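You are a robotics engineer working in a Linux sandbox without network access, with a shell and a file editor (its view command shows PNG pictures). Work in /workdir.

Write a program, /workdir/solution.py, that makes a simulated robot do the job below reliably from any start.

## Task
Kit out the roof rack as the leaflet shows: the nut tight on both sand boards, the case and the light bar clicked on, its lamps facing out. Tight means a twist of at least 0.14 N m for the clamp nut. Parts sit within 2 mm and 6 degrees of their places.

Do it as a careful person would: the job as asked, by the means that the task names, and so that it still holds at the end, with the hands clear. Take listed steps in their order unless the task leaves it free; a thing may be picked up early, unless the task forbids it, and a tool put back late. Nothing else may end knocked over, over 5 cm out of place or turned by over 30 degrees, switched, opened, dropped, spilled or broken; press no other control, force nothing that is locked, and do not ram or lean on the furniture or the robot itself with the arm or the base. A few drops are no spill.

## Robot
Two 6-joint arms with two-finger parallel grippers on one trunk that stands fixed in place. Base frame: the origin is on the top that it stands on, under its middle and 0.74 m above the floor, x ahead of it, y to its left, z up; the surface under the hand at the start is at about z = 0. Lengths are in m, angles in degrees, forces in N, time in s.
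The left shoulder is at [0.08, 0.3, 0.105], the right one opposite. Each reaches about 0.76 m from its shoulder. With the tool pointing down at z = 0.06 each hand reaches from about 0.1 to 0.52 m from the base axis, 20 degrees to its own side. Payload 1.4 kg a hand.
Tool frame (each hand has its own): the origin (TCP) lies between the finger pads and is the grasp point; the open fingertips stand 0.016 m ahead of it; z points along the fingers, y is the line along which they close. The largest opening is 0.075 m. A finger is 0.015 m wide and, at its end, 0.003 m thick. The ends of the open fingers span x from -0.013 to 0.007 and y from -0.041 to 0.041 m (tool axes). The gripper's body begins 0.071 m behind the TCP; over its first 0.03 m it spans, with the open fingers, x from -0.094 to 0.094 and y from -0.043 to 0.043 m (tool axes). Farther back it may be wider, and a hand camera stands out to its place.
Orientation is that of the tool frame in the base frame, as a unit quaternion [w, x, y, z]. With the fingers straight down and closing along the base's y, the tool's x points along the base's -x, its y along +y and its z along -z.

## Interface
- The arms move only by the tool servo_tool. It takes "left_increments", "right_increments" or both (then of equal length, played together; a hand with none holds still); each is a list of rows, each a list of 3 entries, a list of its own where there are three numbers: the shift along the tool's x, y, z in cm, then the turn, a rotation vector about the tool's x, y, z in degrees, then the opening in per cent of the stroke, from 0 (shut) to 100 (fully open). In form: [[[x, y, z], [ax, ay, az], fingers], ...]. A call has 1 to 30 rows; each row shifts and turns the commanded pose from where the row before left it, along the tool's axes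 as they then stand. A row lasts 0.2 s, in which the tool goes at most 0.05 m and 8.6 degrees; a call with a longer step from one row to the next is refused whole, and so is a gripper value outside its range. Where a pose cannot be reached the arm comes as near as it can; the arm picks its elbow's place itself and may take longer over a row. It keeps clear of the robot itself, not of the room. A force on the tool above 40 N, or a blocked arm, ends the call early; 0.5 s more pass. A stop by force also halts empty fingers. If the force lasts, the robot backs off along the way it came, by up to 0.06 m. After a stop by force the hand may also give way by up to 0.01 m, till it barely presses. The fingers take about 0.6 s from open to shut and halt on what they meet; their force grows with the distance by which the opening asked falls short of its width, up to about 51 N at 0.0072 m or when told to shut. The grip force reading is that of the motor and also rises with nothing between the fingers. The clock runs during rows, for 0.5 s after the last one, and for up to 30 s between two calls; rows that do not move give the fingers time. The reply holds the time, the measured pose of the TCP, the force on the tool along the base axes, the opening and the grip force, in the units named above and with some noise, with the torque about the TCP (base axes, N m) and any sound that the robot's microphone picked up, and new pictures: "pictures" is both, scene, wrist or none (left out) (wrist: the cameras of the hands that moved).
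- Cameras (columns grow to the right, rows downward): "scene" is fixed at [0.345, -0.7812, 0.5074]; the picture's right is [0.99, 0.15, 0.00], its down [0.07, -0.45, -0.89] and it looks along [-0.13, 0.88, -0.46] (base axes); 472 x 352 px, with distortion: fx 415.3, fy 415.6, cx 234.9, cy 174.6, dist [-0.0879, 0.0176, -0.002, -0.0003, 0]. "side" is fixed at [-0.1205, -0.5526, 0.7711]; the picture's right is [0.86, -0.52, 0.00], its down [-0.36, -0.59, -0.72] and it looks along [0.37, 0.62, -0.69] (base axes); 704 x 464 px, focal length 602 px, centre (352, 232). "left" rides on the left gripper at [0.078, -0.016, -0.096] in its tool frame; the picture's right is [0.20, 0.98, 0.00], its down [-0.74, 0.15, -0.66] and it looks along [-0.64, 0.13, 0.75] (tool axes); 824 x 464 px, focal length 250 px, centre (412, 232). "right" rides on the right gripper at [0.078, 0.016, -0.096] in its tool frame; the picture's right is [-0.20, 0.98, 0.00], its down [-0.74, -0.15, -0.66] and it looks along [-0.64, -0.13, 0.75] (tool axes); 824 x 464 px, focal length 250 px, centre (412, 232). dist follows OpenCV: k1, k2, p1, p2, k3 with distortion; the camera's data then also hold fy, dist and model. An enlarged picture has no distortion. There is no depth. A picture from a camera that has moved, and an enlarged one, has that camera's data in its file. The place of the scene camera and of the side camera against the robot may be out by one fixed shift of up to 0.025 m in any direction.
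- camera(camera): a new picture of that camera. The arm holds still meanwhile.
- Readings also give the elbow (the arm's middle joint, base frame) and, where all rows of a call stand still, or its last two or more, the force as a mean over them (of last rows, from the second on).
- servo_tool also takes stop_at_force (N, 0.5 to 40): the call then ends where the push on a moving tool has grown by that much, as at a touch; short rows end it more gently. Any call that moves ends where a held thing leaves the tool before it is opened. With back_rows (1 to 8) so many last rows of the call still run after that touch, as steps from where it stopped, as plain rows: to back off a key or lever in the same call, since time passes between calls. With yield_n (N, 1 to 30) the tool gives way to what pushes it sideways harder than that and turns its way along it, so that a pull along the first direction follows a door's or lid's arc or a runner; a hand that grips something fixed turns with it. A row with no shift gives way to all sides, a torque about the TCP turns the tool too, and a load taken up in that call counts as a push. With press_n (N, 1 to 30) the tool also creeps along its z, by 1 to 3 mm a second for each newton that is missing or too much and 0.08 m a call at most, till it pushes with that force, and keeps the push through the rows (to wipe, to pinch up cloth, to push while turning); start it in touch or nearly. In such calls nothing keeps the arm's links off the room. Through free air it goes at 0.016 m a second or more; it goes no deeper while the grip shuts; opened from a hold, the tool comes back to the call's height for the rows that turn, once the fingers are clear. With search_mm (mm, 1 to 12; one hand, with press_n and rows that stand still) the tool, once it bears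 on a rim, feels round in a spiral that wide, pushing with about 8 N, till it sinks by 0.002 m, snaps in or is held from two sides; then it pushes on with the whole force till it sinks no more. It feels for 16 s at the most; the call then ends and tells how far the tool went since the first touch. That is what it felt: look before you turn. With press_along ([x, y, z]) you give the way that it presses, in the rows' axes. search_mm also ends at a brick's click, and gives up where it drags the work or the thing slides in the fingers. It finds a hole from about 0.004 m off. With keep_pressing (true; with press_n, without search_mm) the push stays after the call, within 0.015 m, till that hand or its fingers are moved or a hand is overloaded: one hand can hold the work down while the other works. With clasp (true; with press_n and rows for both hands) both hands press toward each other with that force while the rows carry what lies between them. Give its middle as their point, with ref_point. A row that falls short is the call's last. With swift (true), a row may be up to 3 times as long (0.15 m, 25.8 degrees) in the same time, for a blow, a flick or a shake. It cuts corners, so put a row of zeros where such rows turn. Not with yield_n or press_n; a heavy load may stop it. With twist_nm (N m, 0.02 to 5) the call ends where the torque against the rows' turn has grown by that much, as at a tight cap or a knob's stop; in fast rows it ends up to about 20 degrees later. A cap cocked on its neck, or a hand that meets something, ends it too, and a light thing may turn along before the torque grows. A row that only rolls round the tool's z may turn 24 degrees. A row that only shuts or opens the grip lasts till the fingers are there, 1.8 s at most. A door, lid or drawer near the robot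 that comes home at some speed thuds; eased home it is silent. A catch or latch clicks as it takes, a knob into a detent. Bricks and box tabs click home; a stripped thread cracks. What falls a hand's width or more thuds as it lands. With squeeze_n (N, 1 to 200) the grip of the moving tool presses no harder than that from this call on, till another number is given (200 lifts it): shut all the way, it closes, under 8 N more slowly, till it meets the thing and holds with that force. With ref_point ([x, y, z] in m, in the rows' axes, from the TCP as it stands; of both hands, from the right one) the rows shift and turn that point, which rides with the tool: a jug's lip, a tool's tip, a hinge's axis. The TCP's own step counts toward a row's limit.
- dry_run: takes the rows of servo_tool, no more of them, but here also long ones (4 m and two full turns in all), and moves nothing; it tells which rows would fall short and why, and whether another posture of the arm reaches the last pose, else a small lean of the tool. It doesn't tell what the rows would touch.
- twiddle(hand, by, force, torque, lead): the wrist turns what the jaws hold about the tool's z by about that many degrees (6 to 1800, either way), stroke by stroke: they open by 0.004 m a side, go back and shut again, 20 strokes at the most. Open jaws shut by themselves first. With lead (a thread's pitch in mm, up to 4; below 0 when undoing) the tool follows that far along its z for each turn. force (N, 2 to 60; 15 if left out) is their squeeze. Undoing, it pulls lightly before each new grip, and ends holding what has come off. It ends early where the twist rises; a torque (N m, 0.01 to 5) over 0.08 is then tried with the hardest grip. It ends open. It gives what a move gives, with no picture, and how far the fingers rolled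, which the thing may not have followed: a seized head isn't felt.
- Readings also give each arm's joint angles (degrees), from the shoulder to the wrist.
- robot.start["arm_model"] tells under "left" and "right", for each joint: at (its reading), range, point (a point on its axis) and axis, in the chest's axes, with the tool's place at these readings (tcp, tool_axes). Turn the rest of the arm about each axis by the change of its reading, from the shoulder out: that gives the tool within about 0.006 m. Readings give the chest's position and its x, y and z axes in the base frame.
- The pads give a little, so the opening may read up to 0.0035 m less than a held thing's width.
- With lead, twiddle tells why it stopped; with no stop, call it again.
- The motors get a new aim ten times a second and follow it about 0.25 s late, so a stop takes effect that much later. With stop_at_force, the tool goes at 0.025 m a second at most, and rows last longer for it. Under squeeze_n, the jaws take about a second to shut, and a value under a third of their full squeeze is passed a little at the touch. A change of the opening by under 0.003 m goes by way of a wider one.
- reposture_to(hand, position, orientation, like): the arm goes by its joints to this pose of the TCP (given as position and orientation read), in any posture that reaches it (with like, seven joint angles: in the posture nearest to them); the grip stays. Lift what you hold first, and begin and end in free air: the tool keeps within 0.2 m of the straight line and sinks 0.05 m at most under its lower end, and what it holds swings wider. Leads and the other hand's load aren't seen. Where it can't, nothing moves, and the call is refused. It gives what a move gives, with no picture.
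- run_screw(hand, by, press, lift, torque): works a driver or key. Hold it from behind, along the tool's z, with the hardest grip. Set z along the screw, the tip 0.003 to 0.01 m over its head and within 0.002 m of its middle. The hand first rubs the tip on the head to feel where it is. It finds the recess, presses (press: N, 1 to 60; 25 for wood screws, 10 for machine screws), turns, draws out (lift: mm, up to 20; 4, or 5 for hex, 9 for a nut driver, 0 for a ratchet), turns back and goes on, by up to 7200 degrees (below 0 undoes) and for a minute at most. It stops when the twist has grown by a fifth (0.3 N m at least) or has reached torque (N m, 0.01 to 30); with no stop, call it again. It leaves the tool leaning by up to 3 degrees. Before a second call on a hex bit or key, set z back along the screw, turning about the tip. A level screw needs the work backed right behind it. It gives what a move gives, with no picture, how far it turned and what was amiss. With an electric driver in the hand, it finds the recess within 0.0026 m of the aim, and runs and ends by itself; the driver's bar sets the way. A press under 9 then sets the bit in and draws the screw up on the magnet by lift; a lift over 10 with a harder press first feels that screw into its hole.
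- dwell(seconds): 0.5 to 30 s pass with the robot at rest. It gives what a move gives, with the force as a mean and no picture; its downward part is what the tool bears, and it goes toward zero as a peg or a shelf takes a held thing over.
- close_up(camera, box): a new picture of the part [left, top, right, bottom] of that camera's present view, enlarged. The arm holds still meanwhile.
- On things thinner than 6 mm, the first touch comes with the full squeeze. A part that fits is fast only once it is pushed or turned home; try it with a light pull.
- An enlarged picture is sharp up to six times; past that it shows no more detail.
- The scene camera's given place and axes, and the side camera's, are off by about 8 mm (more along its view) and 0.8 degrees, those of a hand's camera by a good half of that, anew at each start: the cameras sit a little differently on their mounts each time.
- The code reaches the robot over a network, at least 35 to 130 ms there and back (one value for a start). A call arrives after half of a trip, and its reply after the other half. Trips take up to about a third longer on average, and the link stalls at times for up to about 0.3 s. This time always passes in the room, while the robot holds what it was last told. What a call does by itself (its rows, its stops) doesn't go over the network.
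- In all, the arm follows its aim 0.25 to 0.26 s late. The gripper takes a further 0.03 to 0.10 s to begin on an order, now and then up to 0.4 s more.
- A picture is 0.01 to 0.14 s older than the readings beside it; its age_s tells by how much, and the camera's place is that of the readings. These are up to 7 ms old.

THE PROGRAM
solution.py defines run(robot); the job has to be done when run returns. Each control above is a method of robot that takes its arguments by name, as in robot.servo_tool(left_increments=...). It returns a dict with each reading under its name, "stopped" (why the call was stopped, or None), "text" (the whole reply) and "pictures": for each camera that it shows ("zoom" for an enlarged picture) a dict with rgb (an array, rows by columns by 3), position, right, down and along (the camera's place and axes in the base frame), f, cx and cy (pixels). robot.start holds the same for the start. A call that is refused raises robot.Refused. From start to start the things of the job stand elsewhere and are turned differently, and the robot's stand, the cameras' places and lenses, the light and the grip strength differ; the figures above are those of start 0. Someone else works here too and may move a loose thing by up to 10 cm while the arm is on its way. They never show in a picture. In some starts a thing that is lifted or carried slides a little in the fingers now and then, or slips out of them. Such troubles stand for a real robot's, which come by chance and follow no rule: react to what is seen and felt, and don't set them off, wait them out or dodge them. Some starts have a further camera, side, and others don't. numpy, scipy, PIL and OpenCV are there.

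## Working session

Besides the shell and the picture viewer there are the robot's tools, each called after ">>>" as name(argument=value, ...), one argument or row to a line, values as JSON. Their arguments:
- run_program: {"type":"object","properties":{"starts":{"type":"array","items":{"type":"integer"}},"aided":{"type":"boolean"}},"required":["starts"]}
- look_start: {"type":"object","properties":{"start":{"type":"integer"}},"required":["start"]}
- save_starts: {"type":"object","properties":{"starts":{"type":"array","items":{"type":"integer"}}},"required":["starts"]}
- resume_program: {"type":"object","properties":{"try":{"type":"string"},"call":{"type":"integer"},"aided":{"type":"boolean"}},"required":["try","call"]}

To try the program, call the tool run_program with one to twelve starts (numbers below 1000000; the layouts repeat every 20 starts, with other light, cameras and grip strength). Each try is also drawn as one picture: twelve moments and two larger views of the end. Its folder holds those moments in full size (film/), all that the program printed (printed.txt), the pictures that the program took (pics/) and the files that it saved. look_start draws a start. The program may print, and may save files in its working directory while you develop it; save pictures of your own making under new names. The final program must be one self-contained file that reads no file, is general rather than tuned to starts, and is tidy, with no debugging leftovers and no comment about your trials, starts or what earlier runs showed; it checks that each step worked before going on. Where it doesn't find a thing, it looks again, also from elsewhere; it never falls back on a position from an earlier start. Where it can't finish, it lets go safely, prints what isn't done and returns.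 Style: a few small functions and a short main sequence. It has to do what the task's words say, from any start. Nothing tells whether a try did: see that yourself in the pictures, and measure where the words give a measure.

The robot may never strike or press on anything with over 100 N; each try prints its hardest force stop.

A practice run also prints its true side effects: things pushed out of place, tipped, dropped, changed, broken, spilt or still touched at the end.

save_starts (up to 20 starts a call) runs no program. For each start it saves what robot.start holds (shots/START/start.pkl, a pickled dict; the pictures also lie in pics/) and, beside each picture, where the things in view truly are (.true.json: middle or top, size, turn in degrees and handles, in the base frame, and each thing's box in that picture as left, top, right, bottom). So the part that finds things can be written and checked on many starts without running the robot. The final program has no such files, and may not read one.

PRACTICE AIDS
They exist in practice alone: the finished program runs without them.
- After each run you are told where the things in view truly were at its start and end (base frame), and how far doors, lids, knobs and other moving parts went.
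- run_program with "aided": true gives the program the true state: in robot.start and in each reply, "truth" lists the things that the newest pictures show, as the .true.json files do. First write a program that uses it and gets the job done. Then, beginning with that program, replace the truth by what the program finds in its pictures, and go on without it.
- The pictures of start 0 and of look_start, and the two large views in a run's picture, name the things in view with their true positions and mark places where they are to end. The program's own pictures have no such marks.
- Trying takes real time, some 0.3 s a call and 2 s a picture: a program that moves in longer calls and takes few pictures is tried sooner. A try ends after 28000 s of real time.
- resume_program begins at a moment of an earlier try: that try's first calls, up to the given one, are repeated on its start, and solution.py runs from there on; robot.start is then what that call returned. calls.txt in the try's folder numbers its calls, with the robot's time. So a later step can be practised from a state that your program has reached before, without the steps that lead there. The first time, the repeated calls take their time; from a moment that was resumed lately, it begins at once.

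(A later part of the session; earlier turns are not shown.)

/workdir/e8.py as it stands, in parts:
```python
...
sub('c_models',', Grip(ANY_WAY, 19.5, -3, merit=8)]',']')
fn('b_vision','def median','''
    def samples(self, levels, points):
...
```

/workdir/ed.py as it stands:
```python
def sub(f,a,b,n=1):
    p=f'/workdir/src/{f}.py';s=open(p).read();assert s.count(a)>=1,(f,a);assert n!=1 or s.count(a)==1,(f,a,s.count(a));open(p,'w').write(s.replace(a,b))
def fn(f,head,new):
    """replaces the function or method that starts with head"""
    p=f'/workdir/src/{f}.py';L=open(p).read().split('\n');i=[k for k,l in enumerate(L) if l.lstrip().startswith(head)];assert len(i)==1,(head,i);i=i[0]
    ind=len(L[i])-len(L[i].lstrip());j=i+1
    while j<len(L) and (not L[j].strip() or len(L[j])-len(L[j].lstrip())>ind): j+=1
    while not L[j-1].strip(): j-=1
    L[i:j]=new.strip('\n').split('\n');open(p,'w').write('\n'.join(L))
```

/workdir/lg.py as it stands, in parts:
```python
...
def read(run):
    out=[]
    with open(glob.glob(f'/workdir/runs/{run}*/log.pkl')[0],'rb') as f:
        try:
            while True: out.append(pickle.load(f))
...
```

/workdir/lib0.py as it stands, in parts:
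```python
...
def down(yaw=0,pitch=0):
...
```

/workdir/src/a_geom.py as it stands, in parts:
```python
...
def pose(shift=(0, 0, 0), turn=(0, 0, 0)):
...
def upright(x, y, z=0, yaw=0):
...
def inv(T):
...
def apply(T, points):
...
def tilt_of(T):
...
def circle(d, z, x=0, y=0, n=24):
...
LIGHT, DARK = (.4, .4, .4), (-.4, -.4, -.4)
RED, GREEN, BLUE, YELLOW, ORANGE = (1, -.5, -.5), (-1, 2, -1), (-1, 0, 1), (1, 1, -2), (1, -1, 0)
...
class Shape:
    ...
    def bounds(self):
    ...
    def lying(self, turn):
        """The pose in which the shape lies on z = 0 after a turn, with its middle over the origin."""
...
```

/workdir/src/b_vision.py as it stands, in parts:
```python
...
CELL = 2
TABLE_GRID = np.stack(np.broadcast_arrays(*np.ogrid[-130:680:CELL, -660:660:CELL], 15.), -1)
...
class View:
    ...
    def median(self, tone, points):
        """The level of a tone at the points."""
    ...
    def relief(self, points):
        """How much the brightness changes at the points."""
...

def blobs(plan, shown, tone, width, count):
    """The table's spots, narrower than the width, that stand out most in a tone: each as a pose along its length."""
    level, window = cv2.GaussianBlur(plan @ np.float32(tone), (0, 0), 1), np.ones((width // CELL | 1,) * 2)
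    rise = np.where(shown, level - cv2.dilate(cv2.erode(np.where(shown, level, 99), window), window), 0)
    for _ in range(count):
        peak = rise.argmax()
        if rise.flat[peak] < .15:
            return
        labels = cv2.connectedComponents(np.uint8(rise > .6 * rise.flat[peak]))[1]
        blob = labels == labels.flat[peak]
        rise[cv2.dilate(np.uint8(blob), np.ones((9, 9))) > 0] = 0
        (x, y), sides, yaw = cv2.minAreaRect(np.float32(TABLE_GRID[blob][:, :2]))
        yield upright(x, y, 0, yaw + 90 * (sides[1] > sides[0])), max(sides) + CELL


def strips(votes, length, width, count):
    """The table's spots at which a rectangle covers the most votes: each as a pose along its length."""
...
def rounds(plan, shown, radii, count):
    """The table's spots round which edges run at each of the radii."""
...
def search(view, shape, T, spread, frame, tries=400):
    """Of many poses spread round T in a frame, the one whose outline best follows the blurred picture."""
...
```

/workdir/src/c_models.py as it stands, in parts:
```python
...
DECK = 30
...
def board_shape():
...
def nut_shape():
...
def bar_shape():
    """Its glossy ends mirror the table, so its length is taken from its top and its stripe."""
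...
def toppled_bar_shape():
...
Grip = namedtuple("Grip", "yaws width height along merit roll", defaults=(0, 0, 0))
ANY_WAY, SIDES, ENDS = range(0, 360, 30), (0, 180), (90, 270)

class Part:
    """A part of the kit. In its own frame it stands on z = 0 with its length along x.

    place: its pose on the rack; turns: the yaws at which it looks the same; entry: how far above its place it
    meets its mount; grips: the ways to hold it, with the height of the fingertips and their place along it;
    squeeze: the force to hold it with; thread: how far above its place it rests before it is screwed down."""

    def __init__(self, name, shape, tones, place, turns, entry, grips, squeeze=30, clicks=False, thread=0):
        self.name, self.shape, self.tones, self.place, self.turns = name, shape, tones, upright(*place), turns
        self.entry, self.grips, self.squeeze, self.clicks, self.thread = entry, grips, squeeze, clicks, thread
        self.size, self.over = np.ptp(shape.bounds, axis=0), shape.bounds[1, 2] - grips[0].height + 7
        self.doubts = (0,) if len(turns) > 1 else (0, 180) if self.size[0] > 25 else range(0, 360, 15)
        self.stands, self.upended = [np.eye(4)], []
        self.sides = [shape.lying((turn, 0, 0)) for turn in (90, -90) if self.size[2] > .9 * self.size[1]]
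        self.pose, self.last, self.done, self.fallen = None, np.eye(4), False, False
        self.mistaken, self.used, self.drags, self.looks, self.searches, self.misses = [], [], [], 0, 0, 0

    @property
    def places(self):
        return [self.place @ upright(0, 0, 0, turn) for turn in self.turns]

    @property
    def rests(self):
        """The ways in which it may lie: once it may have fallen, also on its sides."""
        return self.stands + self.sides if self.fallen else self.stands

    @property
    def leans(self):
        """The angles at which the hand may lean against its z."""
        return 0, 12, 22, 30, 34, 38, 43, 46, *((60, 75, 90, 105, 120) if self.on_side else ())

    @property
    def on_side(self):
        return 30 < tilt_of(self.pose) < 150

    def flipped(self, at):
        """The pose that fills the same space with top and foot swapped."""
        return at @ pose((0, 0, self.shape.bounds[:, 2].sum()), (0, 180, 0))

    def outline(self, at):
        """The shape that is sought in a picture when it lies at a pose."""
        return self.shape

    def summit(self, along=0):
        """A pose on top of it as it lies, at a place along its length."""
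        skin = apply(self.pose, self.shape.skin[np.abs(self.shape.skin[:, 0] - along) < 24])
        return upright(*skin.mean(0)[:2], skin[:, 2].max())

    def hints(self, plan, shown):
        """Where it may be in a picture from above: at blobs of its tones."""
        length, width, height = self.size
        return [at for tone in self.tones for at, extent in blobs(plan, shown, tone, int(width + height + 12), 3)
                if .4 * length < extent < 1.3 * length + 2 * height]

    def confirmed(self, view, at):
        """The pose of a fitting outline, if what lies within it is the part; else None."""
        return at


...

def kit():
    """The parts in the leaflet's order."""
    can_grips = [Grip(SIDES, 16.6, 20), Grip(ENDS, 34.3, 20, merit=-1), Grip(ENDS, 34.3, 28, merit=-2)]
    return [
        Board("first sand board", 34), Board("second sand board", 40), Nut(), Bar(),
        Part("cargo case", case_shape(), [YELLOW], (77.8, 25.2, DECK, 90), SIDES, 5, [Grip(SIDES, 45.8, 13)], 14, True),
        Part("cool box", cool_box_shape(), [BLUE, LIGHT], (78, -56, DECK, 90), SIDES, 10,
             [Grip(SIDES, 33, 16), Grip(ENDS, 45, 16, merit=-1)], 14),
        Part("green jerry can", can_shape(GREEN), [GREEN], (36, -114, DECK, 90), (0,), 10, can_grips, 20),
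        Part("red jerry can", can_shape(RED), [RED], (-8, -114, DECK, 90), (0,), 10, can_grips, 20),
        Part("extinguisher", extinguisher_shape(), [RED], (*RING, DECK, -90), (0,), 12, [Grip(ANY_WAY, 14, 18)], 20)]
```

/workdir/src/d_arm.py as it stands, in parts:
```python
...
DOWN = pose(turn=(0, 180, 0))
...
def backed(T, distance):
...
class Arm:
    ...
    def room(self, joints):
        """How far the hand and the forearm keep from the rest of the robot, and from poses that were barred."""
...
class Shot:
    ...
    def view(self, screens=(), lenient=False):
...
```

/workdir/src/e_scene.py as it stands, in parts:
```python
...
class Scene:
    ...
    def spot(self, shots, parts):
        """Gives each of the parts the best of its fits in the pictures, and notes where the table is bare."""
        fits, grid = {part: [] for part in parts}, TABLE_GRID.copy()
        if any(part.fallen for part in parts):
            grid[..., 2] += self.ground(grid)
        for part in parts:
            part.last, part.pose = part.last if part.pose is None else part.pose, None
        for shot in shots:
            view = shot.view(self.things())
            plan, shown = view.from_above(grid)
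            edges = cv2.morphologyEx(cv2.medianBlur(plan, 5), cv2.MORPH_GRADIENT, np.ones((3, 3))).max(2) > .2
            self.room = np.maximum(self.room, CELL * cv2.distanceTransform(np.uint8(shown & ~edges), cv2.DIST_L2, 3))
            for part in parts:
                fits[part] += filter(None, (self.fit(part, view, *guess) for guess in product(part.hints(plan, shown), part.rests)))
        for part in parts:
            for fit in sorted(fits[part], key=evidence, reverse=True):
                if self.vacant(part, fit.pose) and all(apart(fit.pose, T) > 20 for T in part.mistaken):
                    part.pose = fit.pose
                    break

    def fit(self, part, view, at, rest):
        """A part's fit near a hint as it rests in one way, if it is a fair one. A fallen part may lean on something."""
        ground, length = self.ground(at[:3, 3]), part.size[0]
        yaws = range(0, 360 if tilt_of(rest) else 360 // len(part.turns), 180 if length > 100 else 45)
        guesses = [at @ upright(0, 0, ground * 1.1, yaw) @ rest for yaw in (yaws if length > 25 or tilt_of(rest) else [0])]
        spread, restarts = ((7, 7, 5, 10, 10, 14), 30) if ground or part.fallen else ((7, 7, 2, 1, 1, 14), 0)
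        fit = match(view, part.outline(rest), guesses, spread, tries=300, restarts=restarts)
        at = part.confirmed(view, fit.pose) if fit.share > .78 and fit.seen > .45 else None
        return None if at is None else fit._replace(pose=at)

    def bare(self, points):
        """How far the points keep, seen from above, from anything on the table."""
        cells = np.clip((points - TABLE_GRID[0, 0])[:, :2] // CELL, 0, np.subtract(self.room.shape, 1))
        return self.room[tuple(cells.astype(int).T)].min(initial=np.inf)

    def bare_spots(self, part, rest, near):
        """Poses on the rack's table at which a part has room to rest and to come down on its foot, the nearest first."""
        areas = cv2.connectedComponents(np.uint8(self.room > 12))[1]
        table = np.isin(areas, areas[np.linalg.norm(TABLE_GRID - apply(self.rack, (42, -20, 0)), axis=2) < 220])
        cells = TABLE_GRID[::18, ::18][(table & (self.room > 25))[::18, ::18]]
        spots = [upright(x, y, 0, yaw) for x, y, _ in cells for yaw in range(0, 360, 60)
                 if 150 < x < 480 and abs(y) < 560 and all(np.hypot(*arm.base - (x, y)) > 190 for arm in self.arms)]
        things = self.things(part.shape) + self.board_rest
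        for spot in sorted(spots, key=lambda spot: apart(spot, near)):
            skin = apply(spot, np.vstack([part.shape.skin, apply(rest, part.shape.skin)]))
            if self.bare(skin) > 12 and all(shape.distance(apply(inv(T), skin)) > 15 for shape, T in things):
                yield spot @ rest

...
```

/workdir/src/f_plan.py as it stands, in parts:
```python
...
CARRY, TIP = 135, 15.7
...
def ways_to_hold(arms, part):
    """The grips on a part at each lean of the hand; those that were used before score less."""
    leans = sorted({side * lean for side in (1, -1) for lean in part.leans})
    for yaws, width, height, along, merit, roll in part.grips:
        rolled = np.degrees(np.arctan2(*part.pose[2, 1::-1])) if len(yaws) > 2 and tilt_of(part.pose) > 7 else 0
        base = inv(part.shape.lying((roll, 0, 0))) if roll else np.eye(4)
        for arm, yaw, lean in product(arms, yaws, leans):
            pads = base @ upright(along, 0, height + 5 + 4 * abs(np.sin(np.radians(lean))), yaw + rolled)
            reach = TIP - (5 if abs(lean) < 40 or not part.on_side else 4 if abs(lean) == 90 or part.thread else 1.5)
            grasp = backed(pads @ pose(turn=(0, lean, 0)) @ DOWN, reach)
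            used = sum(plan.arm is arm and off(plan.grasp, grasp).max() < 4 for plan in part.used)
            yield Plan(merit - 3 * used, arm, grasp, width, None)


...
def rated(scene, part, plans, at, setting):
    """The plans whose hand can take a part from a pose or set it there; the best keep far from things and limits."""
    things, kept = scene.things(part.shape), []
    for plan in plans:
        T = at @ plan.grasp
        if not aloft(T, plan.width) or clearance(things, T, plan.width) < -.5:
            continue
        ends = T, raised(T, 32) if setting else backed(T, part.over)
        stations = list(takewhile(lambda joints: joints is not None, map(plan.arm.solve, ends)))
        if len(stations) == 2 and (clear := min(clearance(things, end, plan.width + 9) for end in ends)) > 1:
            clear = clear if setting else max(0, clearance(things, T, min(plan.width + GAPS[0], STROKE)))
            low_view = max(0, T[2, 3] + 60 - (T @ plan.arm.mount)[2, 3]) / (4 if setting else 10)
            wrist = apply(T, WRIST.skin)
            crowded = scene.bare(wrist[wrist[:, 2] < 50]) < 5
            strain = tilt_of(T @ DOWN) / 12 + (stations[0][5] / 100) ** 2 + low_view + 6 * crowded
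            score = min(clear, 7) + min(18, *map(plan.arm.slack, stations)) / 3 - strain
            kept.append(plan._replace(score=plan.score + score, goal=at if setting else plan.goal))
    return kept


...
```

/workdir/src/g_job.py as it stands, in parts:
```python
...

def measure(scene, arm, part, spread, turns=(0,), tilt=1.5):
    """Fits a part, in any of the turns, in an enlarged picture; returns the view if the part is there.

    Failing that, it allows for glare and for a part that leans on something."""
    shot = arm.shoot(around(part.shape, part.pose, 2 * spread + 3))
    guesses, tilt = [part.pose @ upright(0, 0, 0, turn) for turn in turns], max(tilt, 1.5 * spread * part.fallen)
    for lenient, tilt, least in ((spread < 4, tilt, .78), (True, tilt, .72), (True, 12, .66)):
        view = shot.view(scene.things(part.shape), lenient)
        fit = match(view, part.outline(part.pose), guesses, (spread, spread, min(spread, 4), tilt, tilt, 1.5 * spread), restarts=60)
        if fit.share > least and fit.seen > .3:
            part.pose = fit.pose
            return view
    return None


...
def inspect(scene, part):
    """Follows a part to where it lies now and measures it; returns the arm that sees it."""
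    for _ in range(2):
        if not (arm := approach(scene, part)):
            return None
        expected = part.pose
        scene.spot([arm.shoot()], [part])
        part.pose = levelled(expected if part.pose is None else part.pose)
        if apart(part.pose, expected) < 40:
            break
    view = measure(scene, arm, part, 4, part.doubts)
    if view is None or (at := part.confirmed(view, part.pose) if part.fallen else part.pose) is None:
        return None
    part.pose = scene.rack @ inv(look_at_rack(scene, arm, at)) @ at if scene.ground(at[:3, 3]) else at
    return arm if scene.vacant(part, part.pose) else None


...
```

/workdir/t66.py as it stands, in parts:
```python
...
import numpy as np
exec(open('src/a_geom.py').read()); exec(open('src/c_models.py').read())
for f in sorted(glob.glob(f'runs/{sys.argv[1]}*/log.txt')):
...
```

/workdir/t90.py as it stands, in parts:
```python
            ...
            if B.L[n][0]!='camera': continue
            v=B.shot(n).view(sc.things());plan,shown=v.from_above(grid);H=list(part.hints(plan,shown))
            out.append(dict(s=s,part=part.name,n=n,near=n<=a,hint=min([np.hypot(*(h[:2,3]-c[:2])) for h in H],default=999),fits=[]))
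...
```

```bash
cd /workdir; cat > e9.py <<'E'
from ed import *
fn('b_vision','def blobs','''
def blobs(levels, shown, width, count):
    """The table's spots, narrower than the width, whose level stands out most: each as a pose along its length."""
    level, window = cv2.GaussianBlur(np.float32(levels), (0, 0), 1), np.ones((width // CELL | 1,) * 2)
    rise = np.where(shown, level - cv2.dilate(cv2.erode(np.where(shown, level, 99), window), window), 0)
    for _ in range(count):
        peak = rise.argmax()
        if rise.flat[peak] < .15:
            return
        labels = cv2.connectedComponents(np.uint8(rise > .6 * rise.flat[peak]))[1]
        blob = labels == labels.flat[peak]
        rise[cv2.dilate(np.uint8(blob), np.ones((9, 9))) > 0] = 0
        (x, y), sides, yaw = cv2.minAreaRect(np.float32(TABLE_GRID[blob][:, :2]))
        yield upright(x, y, 0, yaw + 90 * (sides[1] > sides[0])), max(sides) + CELL
''')
s=open('src/c_models.py').read()
a=s.index('class Part:');b=s.index('def kit():')
s=s[:a]+'''class Part:
    """A part of the kit. In its own frame it stands on z = 0 with its length along x.

    place: its pose on the rack; turns: the yaws at which it looks the same; entry: how far above its place it
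    meets its mount; grips: the ways to hold it, with the height of the fingertips and their place along it;
    squeeze: the force to hold it with; thread: how far above its place it rests before it is screwed down.
    It rests in one of its stands or on one of its sides; let go in an upended pose, it tips onto its foot."""

    def __init__(self, name, shape, tones, place, turns, entry, grips, squeeze=30, clicks=False, thread=0):
        self.name, self.shape, self.tones, self.place, self.turns = name, shape, tones, upright(*place), turns
        self.entry, self.grips, self.squeeze, self.clicks, self.thread = entry, grips, squeeze, clicks, thread
        self.size, self.over = np.ptp(shape.bounds, axis=0), shape.bounds[1, 2] - grips[0].height + 7
        self.stands, self.upended = [np.eye(4)], []
        self.sides = [shape.lying((turn, 0, 0)) for turn in (90, -90) if self.size[2] > .9 * self.size[1]]
        self.pose, self.last, self.done, self.fallen, self.threaded = None, np.eye(4), False, False, False
        self.mistaken, self.used, self.drags, self.looks, self.searches, self.misses = [], [], [], 0, 0, 0

    @property
    def places(self):
        return [self.place @ upright(0, 0, 0, turn) for turn in self.turns]

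    @property
    def rests(self):
        """The ways in which it may lie: once it may have fallen, also on its sides."""
        return self.stands + self.sides if self.fallen else self.stands

    @property
    def leans(self):
        """The angles at which the hand may lean against its z."""
        return 0, 12, 22, 30, 34, 38, 43, 46, *((60, 75, 90, 105, 120) if tilt_of(self.pose) > 30 else ())

    @property
    def on_side(self):
        return 30 < tilt_of(self.pose) < 150

    def flipped(self, at):
        """The pose that fills the same space with top and foot swapped."""
        return at @ pose((0, 0, self.shape.bounds[:, 2].sum()), (0, 180, 0))

    def summit(self, along=0):
        """A pose on top of it as it lies, at a place along its length."""
        skin = apply(self.pose, self.shape.skin[np.abs(self.shape.skin[:, 0] - along) < 24])
        return upright(*skin.mean(0)[:2], skin[:, 2].max())

    def outline(self, at):
        """The shape that is sought in a picture when it lies at a pose."""
        return self.shape

    def doubts(self):
        """Its pose, and those that look like it from afar."""
        turns = (0,) if len(self.turns) > 1 else SIDES if self.size[0] > 25 else range(0, 360, 15)
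        return [self.pose @ upright(0, 0, 0, turn) for turn in turns]

    def hints(self, plan, shown, new):
        """Where it may be in a picture from above: at blobs of its tones or, if it fell, at what is new on the table."""
        length, width, height = self.size
        return [at for levels in [plan @ tone for tone in self.tones] + [new] * self.fallen
                for at, extent in blobs(levels, shown, int(width + height + 12), 3)
                if .4 * length < extent < 1.3 * length + 2 * height]

    def confirmed(self, view, at, room):
        """The pose of a fitting outline, if it holds the part; room tells how bare the table has been there."""
        return at


class Board(Part):
    """A sand board: it lies on a rest at first, and its studded face belongs on top."""

    STUDS = np.vstack([circle(3.2, 5.7, x, y, 8) for x in np.linspace(-50, 50, 14) for y in (-12, -6.5, 6.5, 12)])

    def __init__(self, name, z):
        shallow = [Grip(SIDES, 31.7, 1.5, x, -abs(x) / 10, roll) for x in (0, -19, 19, -45, 45) for roll in (0, 180)]
        super().__init__(name, board_shape(), [RED], (0, 0, z, 90), SIDES, 57 - z, [Grip(SIDES, 31.7, -3, 0, 10), *shallow])
        self.stands, self.sides = [upright(0, 0, 14), np.eye(4)], [self.shape.lying((90, 0, 0))]
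        self.upended = [pose((-56, 0, 0), (0, -65, 0)) @ upright(56, 0, 0, turn) for turn in SIDES]

    def hints(self, plan, shown, new):
        orange = shown * np.sign(plan @ np.float32(ORANGE) - .45)
        return [*super().hints(plan, shown, new), *(strips(orange, 112, 32, 3) if self.fallen else ())]

    def confirmed(self, view, at, room):
        if not self.fallen:
            return at
        at = at if apply(inv(at), view.camera[:3, 3])[2] > 0 else self.flipped(at)
        if view.median(ORANGE, apply(at, self.STUDS)) > .42:
            return at if view.relief(apply(at, self.STUDS)) > .14 else self.flipped(at)
        return None


class Nut(Part):
    """The clamp nut: a grey ring. Its faces look alike, so it is taken to lie the way up that it last did."""

    def __init__(self):
        grips = [Grip(ANY_WAY, 19.5, 3), Grip(ANY_WAY, 19.5, 2, roll=180)]
        super().__init__("clamp nut", nut_shape(), [], (0, 0, 46, 0), ANY_WAY, 11, grips, thread=5.5)
        self.sides, self.upended = [self.shape.lying((90, 0, 0))], [self.shape.lying((40, 0, 0))]

    def doubts(self):
        middle, ways = apply(self.pose, (0, 0, 6)), [(0, 0), *product([90], range(0, 180, 15))] * self.fallen
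        return [self.pose, *(upright(*middle, yaw) @ pose(turn=(tilt, 0, 0)) @ upright(0, 0, -6) for tilt, yaw in ways)]

    def hints(self, plan, shown, new):
        return [*super().hints(plan, shown, new), *rounds(plan, shown, (9.5, 4.3), 6 if self.fallen else 4)]

    def confirmed(self, view, at, room):
        likely = not self.fallen or room > 9 or at[2, 3] > 20 and abs(at[2, 2]) > .7
        if likely and view.median(YELLOW, apply(at, circle(14, 12 * (at[2, 2] > 0)))) < .9:
            return at if at[:3, 2] @ self.last[:3, 2] > 0 else self.flipped(at)
        return None


class Bar(Part):
    """The light bar: a black box with lamps in front. Lying on them, only its stripe tells its top from its foot."""

    TOPPLED, STRIPE = toppled_bar_shape(), np.linspace((-55, 5, 21), (55, 5, 21), 20)

    def __init__(self):
        grips = [Grip(SIDES, 16, 9), *(Grip(SIDES, 20.5, 9.5, roll=roll) for roll in (90, -90))]
        super().__init__("light bar", bar_shape(), [YELLOW, DARK], (42.1, 91.9, DECK, 0), (0,), 5, grips, clicks=True)
        self.upended = [self.shape.lying((tilt, 0, 0)) for tilt in (30, -30)]

    def outline(self, at):
        return self.TOPPLED if tilt_of(at) > 20 else self.shape

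    def doubts(self):
        return super().doubts() + [self.flipped(at) for at in super().doubts() if self.on_side]

    def confirmed(self, view, at, room):
        if at[2, 1] > -.5:
            return at
        at = at if apply(inv(at), view.camera[:3, 3])[2] > 10 else self.flipped(at)
        if room > 13:
            return at if view.median(YELLOW, apply(at, self.STRIPE)) > .6 else self.flipped(at)
        return None


'''+s[b:]
open('src/c_models.py','w').write(s)
sub('e_scene','''            self.room = np.maximum(''','''            new = cv2.morphologyEx(np.uint8(edges & (self.room > 12)), cv2.MORPH_CLOSE, np.ones((11, 11)))
            self.room = np.maximum(''')
sub('e_scene','''                fits[part] += filter(None, (self.fit(part, view, *guess) for guess in product(part.hints(plan, shown), part.rests)))
''','''                guesses = product(part.hints(plan, shown, new), part.rests)
                fits[part] += [fit for at, rest in guesses if (fit := self.fit(part, view, at, rest))]
''')
sub('e_scene','at = part.confirmed(view, fit.pose) if','at = self.confirmed(part, view, fit.pose) if')
fn('e_scene','def bare(','''
    def confirmed(self, part, view, at):
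        return part.confirmed(view, at, np.median(self.bare(apply(at, part.shape.skin))))

    def bare(self, points):
        """How far each of the points has been seen to be from anything on the table."""
        cells = np.clip((points - TABLE_GRID[0, 0])[:, :2] // CELL, 0, np.subtract(self.room.shape, 1))
        return self.room[tuple(cells.astype(int).T)]
''')
sub('e_scene','self.bare(skin) > 12','self.bare(skin).min() > 12')
sub('f_plan','''            crowded = scene.bare(wrist[wrist[:, 2] < 50]) < 5
''','''            crowded = np.max(65 - wrist[scene.bare(wrist) < 9, 2], initial=0)
''')
sub('f_plan','6 * crowded','crowded / 3')
sub('g_job','def measure(scene, arm, part, spread, turns=(0,), tilt=1.5):','def measure(scene, arm, part, spread, guesses=None, tilt=1.5):')
sub('g_job','Fits a part, in any of the turns, in an','Fits a part, near its pose or any of the guesses, in an')
sub('g_job','[part.pose @ upright(0, 0, 0, turn) for turn in turns], max','guesses or [part.pose], max')
sub('g_job','part.doubts)','part.doubts())')
sub('g_job','(at := part.confirmed(view, part.pose) if','(at := scene.confirmed(part, view, part.pose) if')
sub('f_plan','''            pads = base @ upright(along, 0, height + 5 + 4 * abs(np.sin(np.radians(lean))), yaw + rolled)
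            reach = TIP - (5 if abs(lean) < 40 or not part.on_side else 4 if abs(lean) == 90 or part.thread else 1.5)
            grasp = backed(pads @ pose(turn=(0, lean, 0)) @ DOWN, reach)
''','''            level, depth = height + 5 + 4 * abs(np.sin(np.radians(lean))), 5
            if part.on_side and abs(lean) > 40:
                level, depth = min(level, part.size[2] - 4), 4 if abs(lean) == 90 or part.thread else 1.5
            grasp = backed(base @ upright(along, 0, level, yaw + rolled) @ pose(turn=(0, lean, 0)) @ DOWN, TIP - depth)
''')
E
python3 e9.py; python3 - <<'E'
s=open('/workdir/t90.py').read()
s=s.replace("H=list(part.hints(plan,shown))","edges = cv2.morphologyEx(cv2.medianBlur(plan, 5), cv2.MORPH_GRADIENT, np.ones((3, 3))).max(2) > .2;new = cv2.morphologyEx(np.uint8(edges & (sc.room > 12)), cv2.MORPH_CLOSE, np.ones((11, 11)));H=list(part.hints(plan,shown,new))")
open('/workdir/t90.py','w').write(s)
E
export OMP_NUM_THREADS=1; (timeout 570 python3 -u t90.py f1.pkl 62 64 65 67 74 > o1.txt 2>&1 & timeout 570 python3 -u t90.py f2.pkl 72 73 76 79 > o2.txt 2>&1; wait); tail -n2 o1.txt o2.txt;  python3 t91.py f[1-2].pkl
```

```text
==> o1.txt <==
67 light bar 74
74 light bar 77

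==> o2.txt <==
76 light bar 67
79 light bar 73
62 light bar up 1 hints near [22, 35, 10] sweep 2
    near o192 o191 o189 | o128 | o218 o216 o215 |
    sweep o95/45B o94/45B o94/45B o85/43B F73/13B o63/43B o63/43B o61/42B o59/42S
64 light bar up 1 hints near [14, 8, 12] sweep 2
    near o55 w54 w52 | T199 T199 T197 | T199 T194 T193 |
    sweep w94/48B F80/4S w76/46B w74/47B w74/47B w73/47B w71/47B F70/5S F69/0gS
65 light bar up -1 hints near [8, 7, 8] sweep 3
    near T87 T84 T82 | T89 T89 | T88 |
    sweep T76/32 T75/32 F63/17B w51/32B F51/21B w51/32B T49/32 T49/32 F47/13B
67 clamp nut up 1 hints near [1, 4, 3, 207, 220, 381] sweep 6
    near T54 T53 | w68 T54 F49 | T58 T50 |  |  |  |
    sweep T71/45 w70/46L w70/44L w70/47S w68/46S w68/47S T66/50 T66/50 F63/0gS
67 light bar up 1 hints near [284, 529, 360, 10, 8, 7] sweep 3
    near  |  |  | F122 F106 F100 |  | T164 w72 |
    sweep F78/5S F64/0gS o51/42S w48/48B w44/47B w34/47B
74 light bar up -1 hints near [8, 7, 7] sweep 3
    near T88 T86 F73 | T85 T84 | T84 T84 |
    sweep T95/73 T95/73 F85/3gS w84/72B w84/72B T81/72 T81/72 o63/75B o59/77B
72 clamp nut up 1 hints near [4, 6, 6, 370, 378, 428] sweep 4
    near T61 | T60 | w61 T57 |  | F52 F49 F43 | F40 |
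    sweep w69/32S T68/34 T68/34 T68/34 w67/34L o67/45L T66/36 w63/33S w62/32S
72 light bar up -1 hints near [408, 601, 599, 7, 8, 11] sweep 5
    near  |  |  | T89 T83 | T88 T87 T87 | T88 |
    sweep F105/6S T96/75 T96/75 w83/75B T70/74 T70/75 T69/74 T67/75 T65/75
73 clamp nut up 1 hints near [6, 7, 6, 225, 185, 439] sweep 6
    near w45 | T61 F41 | w68 T56 F49 |  | F44 |  |
    sweep T66/26 T63/25 T63/29 T63/26 T61/26 w60/26L F59/21S T58/26 w58/28L
73 light bar up 1 hints near [448, 219, 448, 9, 6, 5] sweep 2
    near  |  |  | T175 T168 w93 | T116 T113 w52 | T175 T168 w74 |
    sweep F83/3S F68/0gS w47/40B w47/45B w45/45B w42/40B
76 light bar up 1 hints near [6, 3, 8] sweep 3
    near T191 T183 w88 | T110 T108 w56 | T170 w83 w80 |
    sweep F76/7S F67/17B
79 light bar up 1 hints near [13, 15, 9] sweep 4
    near T213 T210 w91 | o153 | T213 w91 o49 |
    sweep T203/42 T202/42 T202/42 T188/42 T179/42 o174/42L w99/38S w92/43B w92/43B
```

```bash
cd /workdir
git status 2>/dev/null | head -2; wc -l src/[a-g]*
```

```text
  198 src/a_geom.py
  231 src/b_vision.py
  276 src/c_models.py
  247 src/d_arm.py
  135 src/e_scene.py
  195 src/f_plan.py
  327 src/g_job.py
 1609 total
```

```bash
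cd /workdir; for r in runs/026_*; do echo -n "${r: -2} "; grep twist_nm $r/log.txt | python3 -c "
import sys,re
print(*[re.search(r'\], (\S+), \S+\)\]',l)[1]+('' if 'stopped: None' in l else '!') for l in sys.stdin])"; done; grep -h twist_nm runs/026_start70/log.txt | tail -1 | cut -c1-600; for r in runs/026_start7[0-4]; do awk '/MOUNT clamp/{f=1} f&&/= seat/{g=1} g&&/measure share/{print} /= tighten/{exit}' $r/log.txt | sed 's/.*seen [0-9.]* \[//' | awk '{printf "%s ",$3}'; echo; done
```

```text
70 0.05 0.08 0.09 0.05 0.08 0.09 0.05 0.14 0.15 0.21 -0.06! -0.23! -0.13!
71 0.12 0.11 0.06 0.11 0.09 0.1 0.1 0.06 0.17 0.25 -0.17! -0.26!
72 0.11 0.08 0.09 0.06 0.06 0.08 0.07 0.2 0.19 0.12 0.17! -0.07! -0.33!
73 0.12 0.06 0.12 0.1 0.11 0.1 0.05 0.11 0.08 0.15 -0.18! -0.18! -0.33!
74 0.06 0.07 0.08 0.06 0.05 0.08 0.08 0.05 0.07 0.13 -0.18! -0.25! -0.28!
75 0.11 0.12 0.1 0.09 0.08 0.13 0.08 0.05 0.12 0.22 -0.13! -0.1! -0.12!
76 
77 0.1 0.07 0.09 0.1 0.1 0.08 0.11 0.02 0.09 0.16 -0.15! 0.16! 0.03!
78 0.05 0.08 0.05 0.07 0.11 0.11 0.08 0.11 0.11 0.08 -0.14! -0.34! -0.06!
79 0.1 0.1 0.06 0.12 0.08 0.04 0.07 0.07 0.17 0.17 -0.07! -0.14! -0.25!
80 0.11 0.12 0.08 0.1 0.08 0.09 0.1 0.05 0.13 0.17 -0.16! -0.3! -0.2!
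[268|1057s]    CALL servo_tool {'press_n': 3, 'twist_nm': 0.35} t 526.9 [([0.2874, 0.0346, 0.064], [-0.6, 1.9, -1.1], -0.13, -25.6)] | stopped: stopped in row 11 (left hand): the torque grew by the amount asked; the commanded pose is now the measured one | stopped in row 11 (left hand): the torque grew by the amount asked; the commanded pose is now the measured one
51.3 50.4 49.8 49. 48.5 47.9 47.4 46.7 45.9 45.5 44.6 44.5 44.6 
51.8 51.3 50.8 50.5 49.7 49. 48.4 48. 47.2 46.9 45.7 45.6 
50.6 50.3 49.6 49. 48.1 47.6 46.9 46.6 46.3 45.4 44.6 45. 44.7 
53.3 53. 52.5 51.9 51.1 50.7 50.2 49.5 48.8 48.4 47.7 47.5 47.5 
51.3 50.9 50.3 49.9 49.1 48. 47.5 47.2 46.4 45.7 45.1 44.9 45.1 
```

```bash
cd /workdir && ls && wc -l src/* && cat build.sh mk.sh && nproc
```

```text
__pycache__
ba0.py
bars.pkl
bench.py
build.sh
cal9.pkl
cal_finger.py
cal_parts.py
cal_parts2.py
cal_rack.py
cal_rack2.py
calls.py
dev.py
devs.py
dry2.pkl
e1.py
e2.py
e3.py
e4.py
e5.py
e6.py
e7.py
e8.py
e9.py
ed.py
f1.pkl
f2.pkl
f3.pkl
f4.pkl
kin.py
lg.py
lib0.py
mk.sh
mon.sh
mon.txt
mont.py
nuts.pkl
o1.txt
o2.txt
old
p2.sh
part.sh
pics
probe2.pkl
prof.py
rackcal2.pkl
rackcal3.pkl
rackfits.pkl
replay.py
roomfit.pkl
runs
shots
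show.sh
solution.py
src
start0
t1.py
t10.py
t11.py
t12.py
t13.py
t14.py
t15.py
t16.py
t17.py
t18.py
t19.py
t2.py
t20.py
t21.py
t22.py
t23.py
t24.py
t25.py
t26.py
t27.py
t28.py
t29.py
t3.py
t30.py
t31.py
t32.py
t33.py
t34.py
t35.py
t36.py
t37.py
t38.py
t39.py
t4.py
t40.py
t41.py
t42.py
t5.py
t50.py
t51.py
t52.py
t53.py
t54.py
t55.py
t56.py
t57.py
t58.py
t59.py
t6.py
t60.py
t61.py
t62.py
t63.py
t64.py
t65.py
t66.py
t67.py
t68.py
t69.py
t7.py
t70.py
t71.py
t72.py
t73.py
t74.py
t75.py
t76.py
t77.py
t78.py
t79.py
t8.py
t80.py
t81.py
t82.py
t83.py
t84.py
t85.py
t86.py
t87.py
t88.py
t89.py
t9.py
t90.py
t91.py
tab.py
top.pkl
x_click.py
x_data.py
x_drop.py
x_far.py
x_few.py
x_hand.py
x_probe.py
x_survey.py
zs.py
  198 src/a_geom.py
  231 src/b_vision.py
  276 src/c_models.py
  247 src/d_arm.py
  135 src/e_scene.py
  195 src/f_plan.py
  327 src/g_job.py
  153 src/z_dev.py
 1762 total
#!/bin/bash
# build.sh [dev [run snap [upto]]]: concatenates the sources into solution.py
cd /workdir; cat src/[a-h]_*.py > solution.py
if [ "$1" = dev ]; then cat src/z_dev.py >> solution.py
  [ -n "$2" ] && echo "_CFG.update(run='$(ls -d /workdir/runs/$2* | head -1)', snap=$3, upto=${4:-$3})" >> solution.py; fi
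python3 -c "import ast;ast.parse(open('/workdir/solution.py').read())"; wc -l solution.py
#!/bin/bash
# mk.sh RUN SNAP "cfg": dev build with the drop harness, resumed from a snapshot
cd /workdir; if [ "$1" = - ]; then ./build.sh dev; else ./build.sh dev $1 $2; fi; cat x_drop.py >> solution.py; echo "_CFG.update($3)" >> solution.py
2
```

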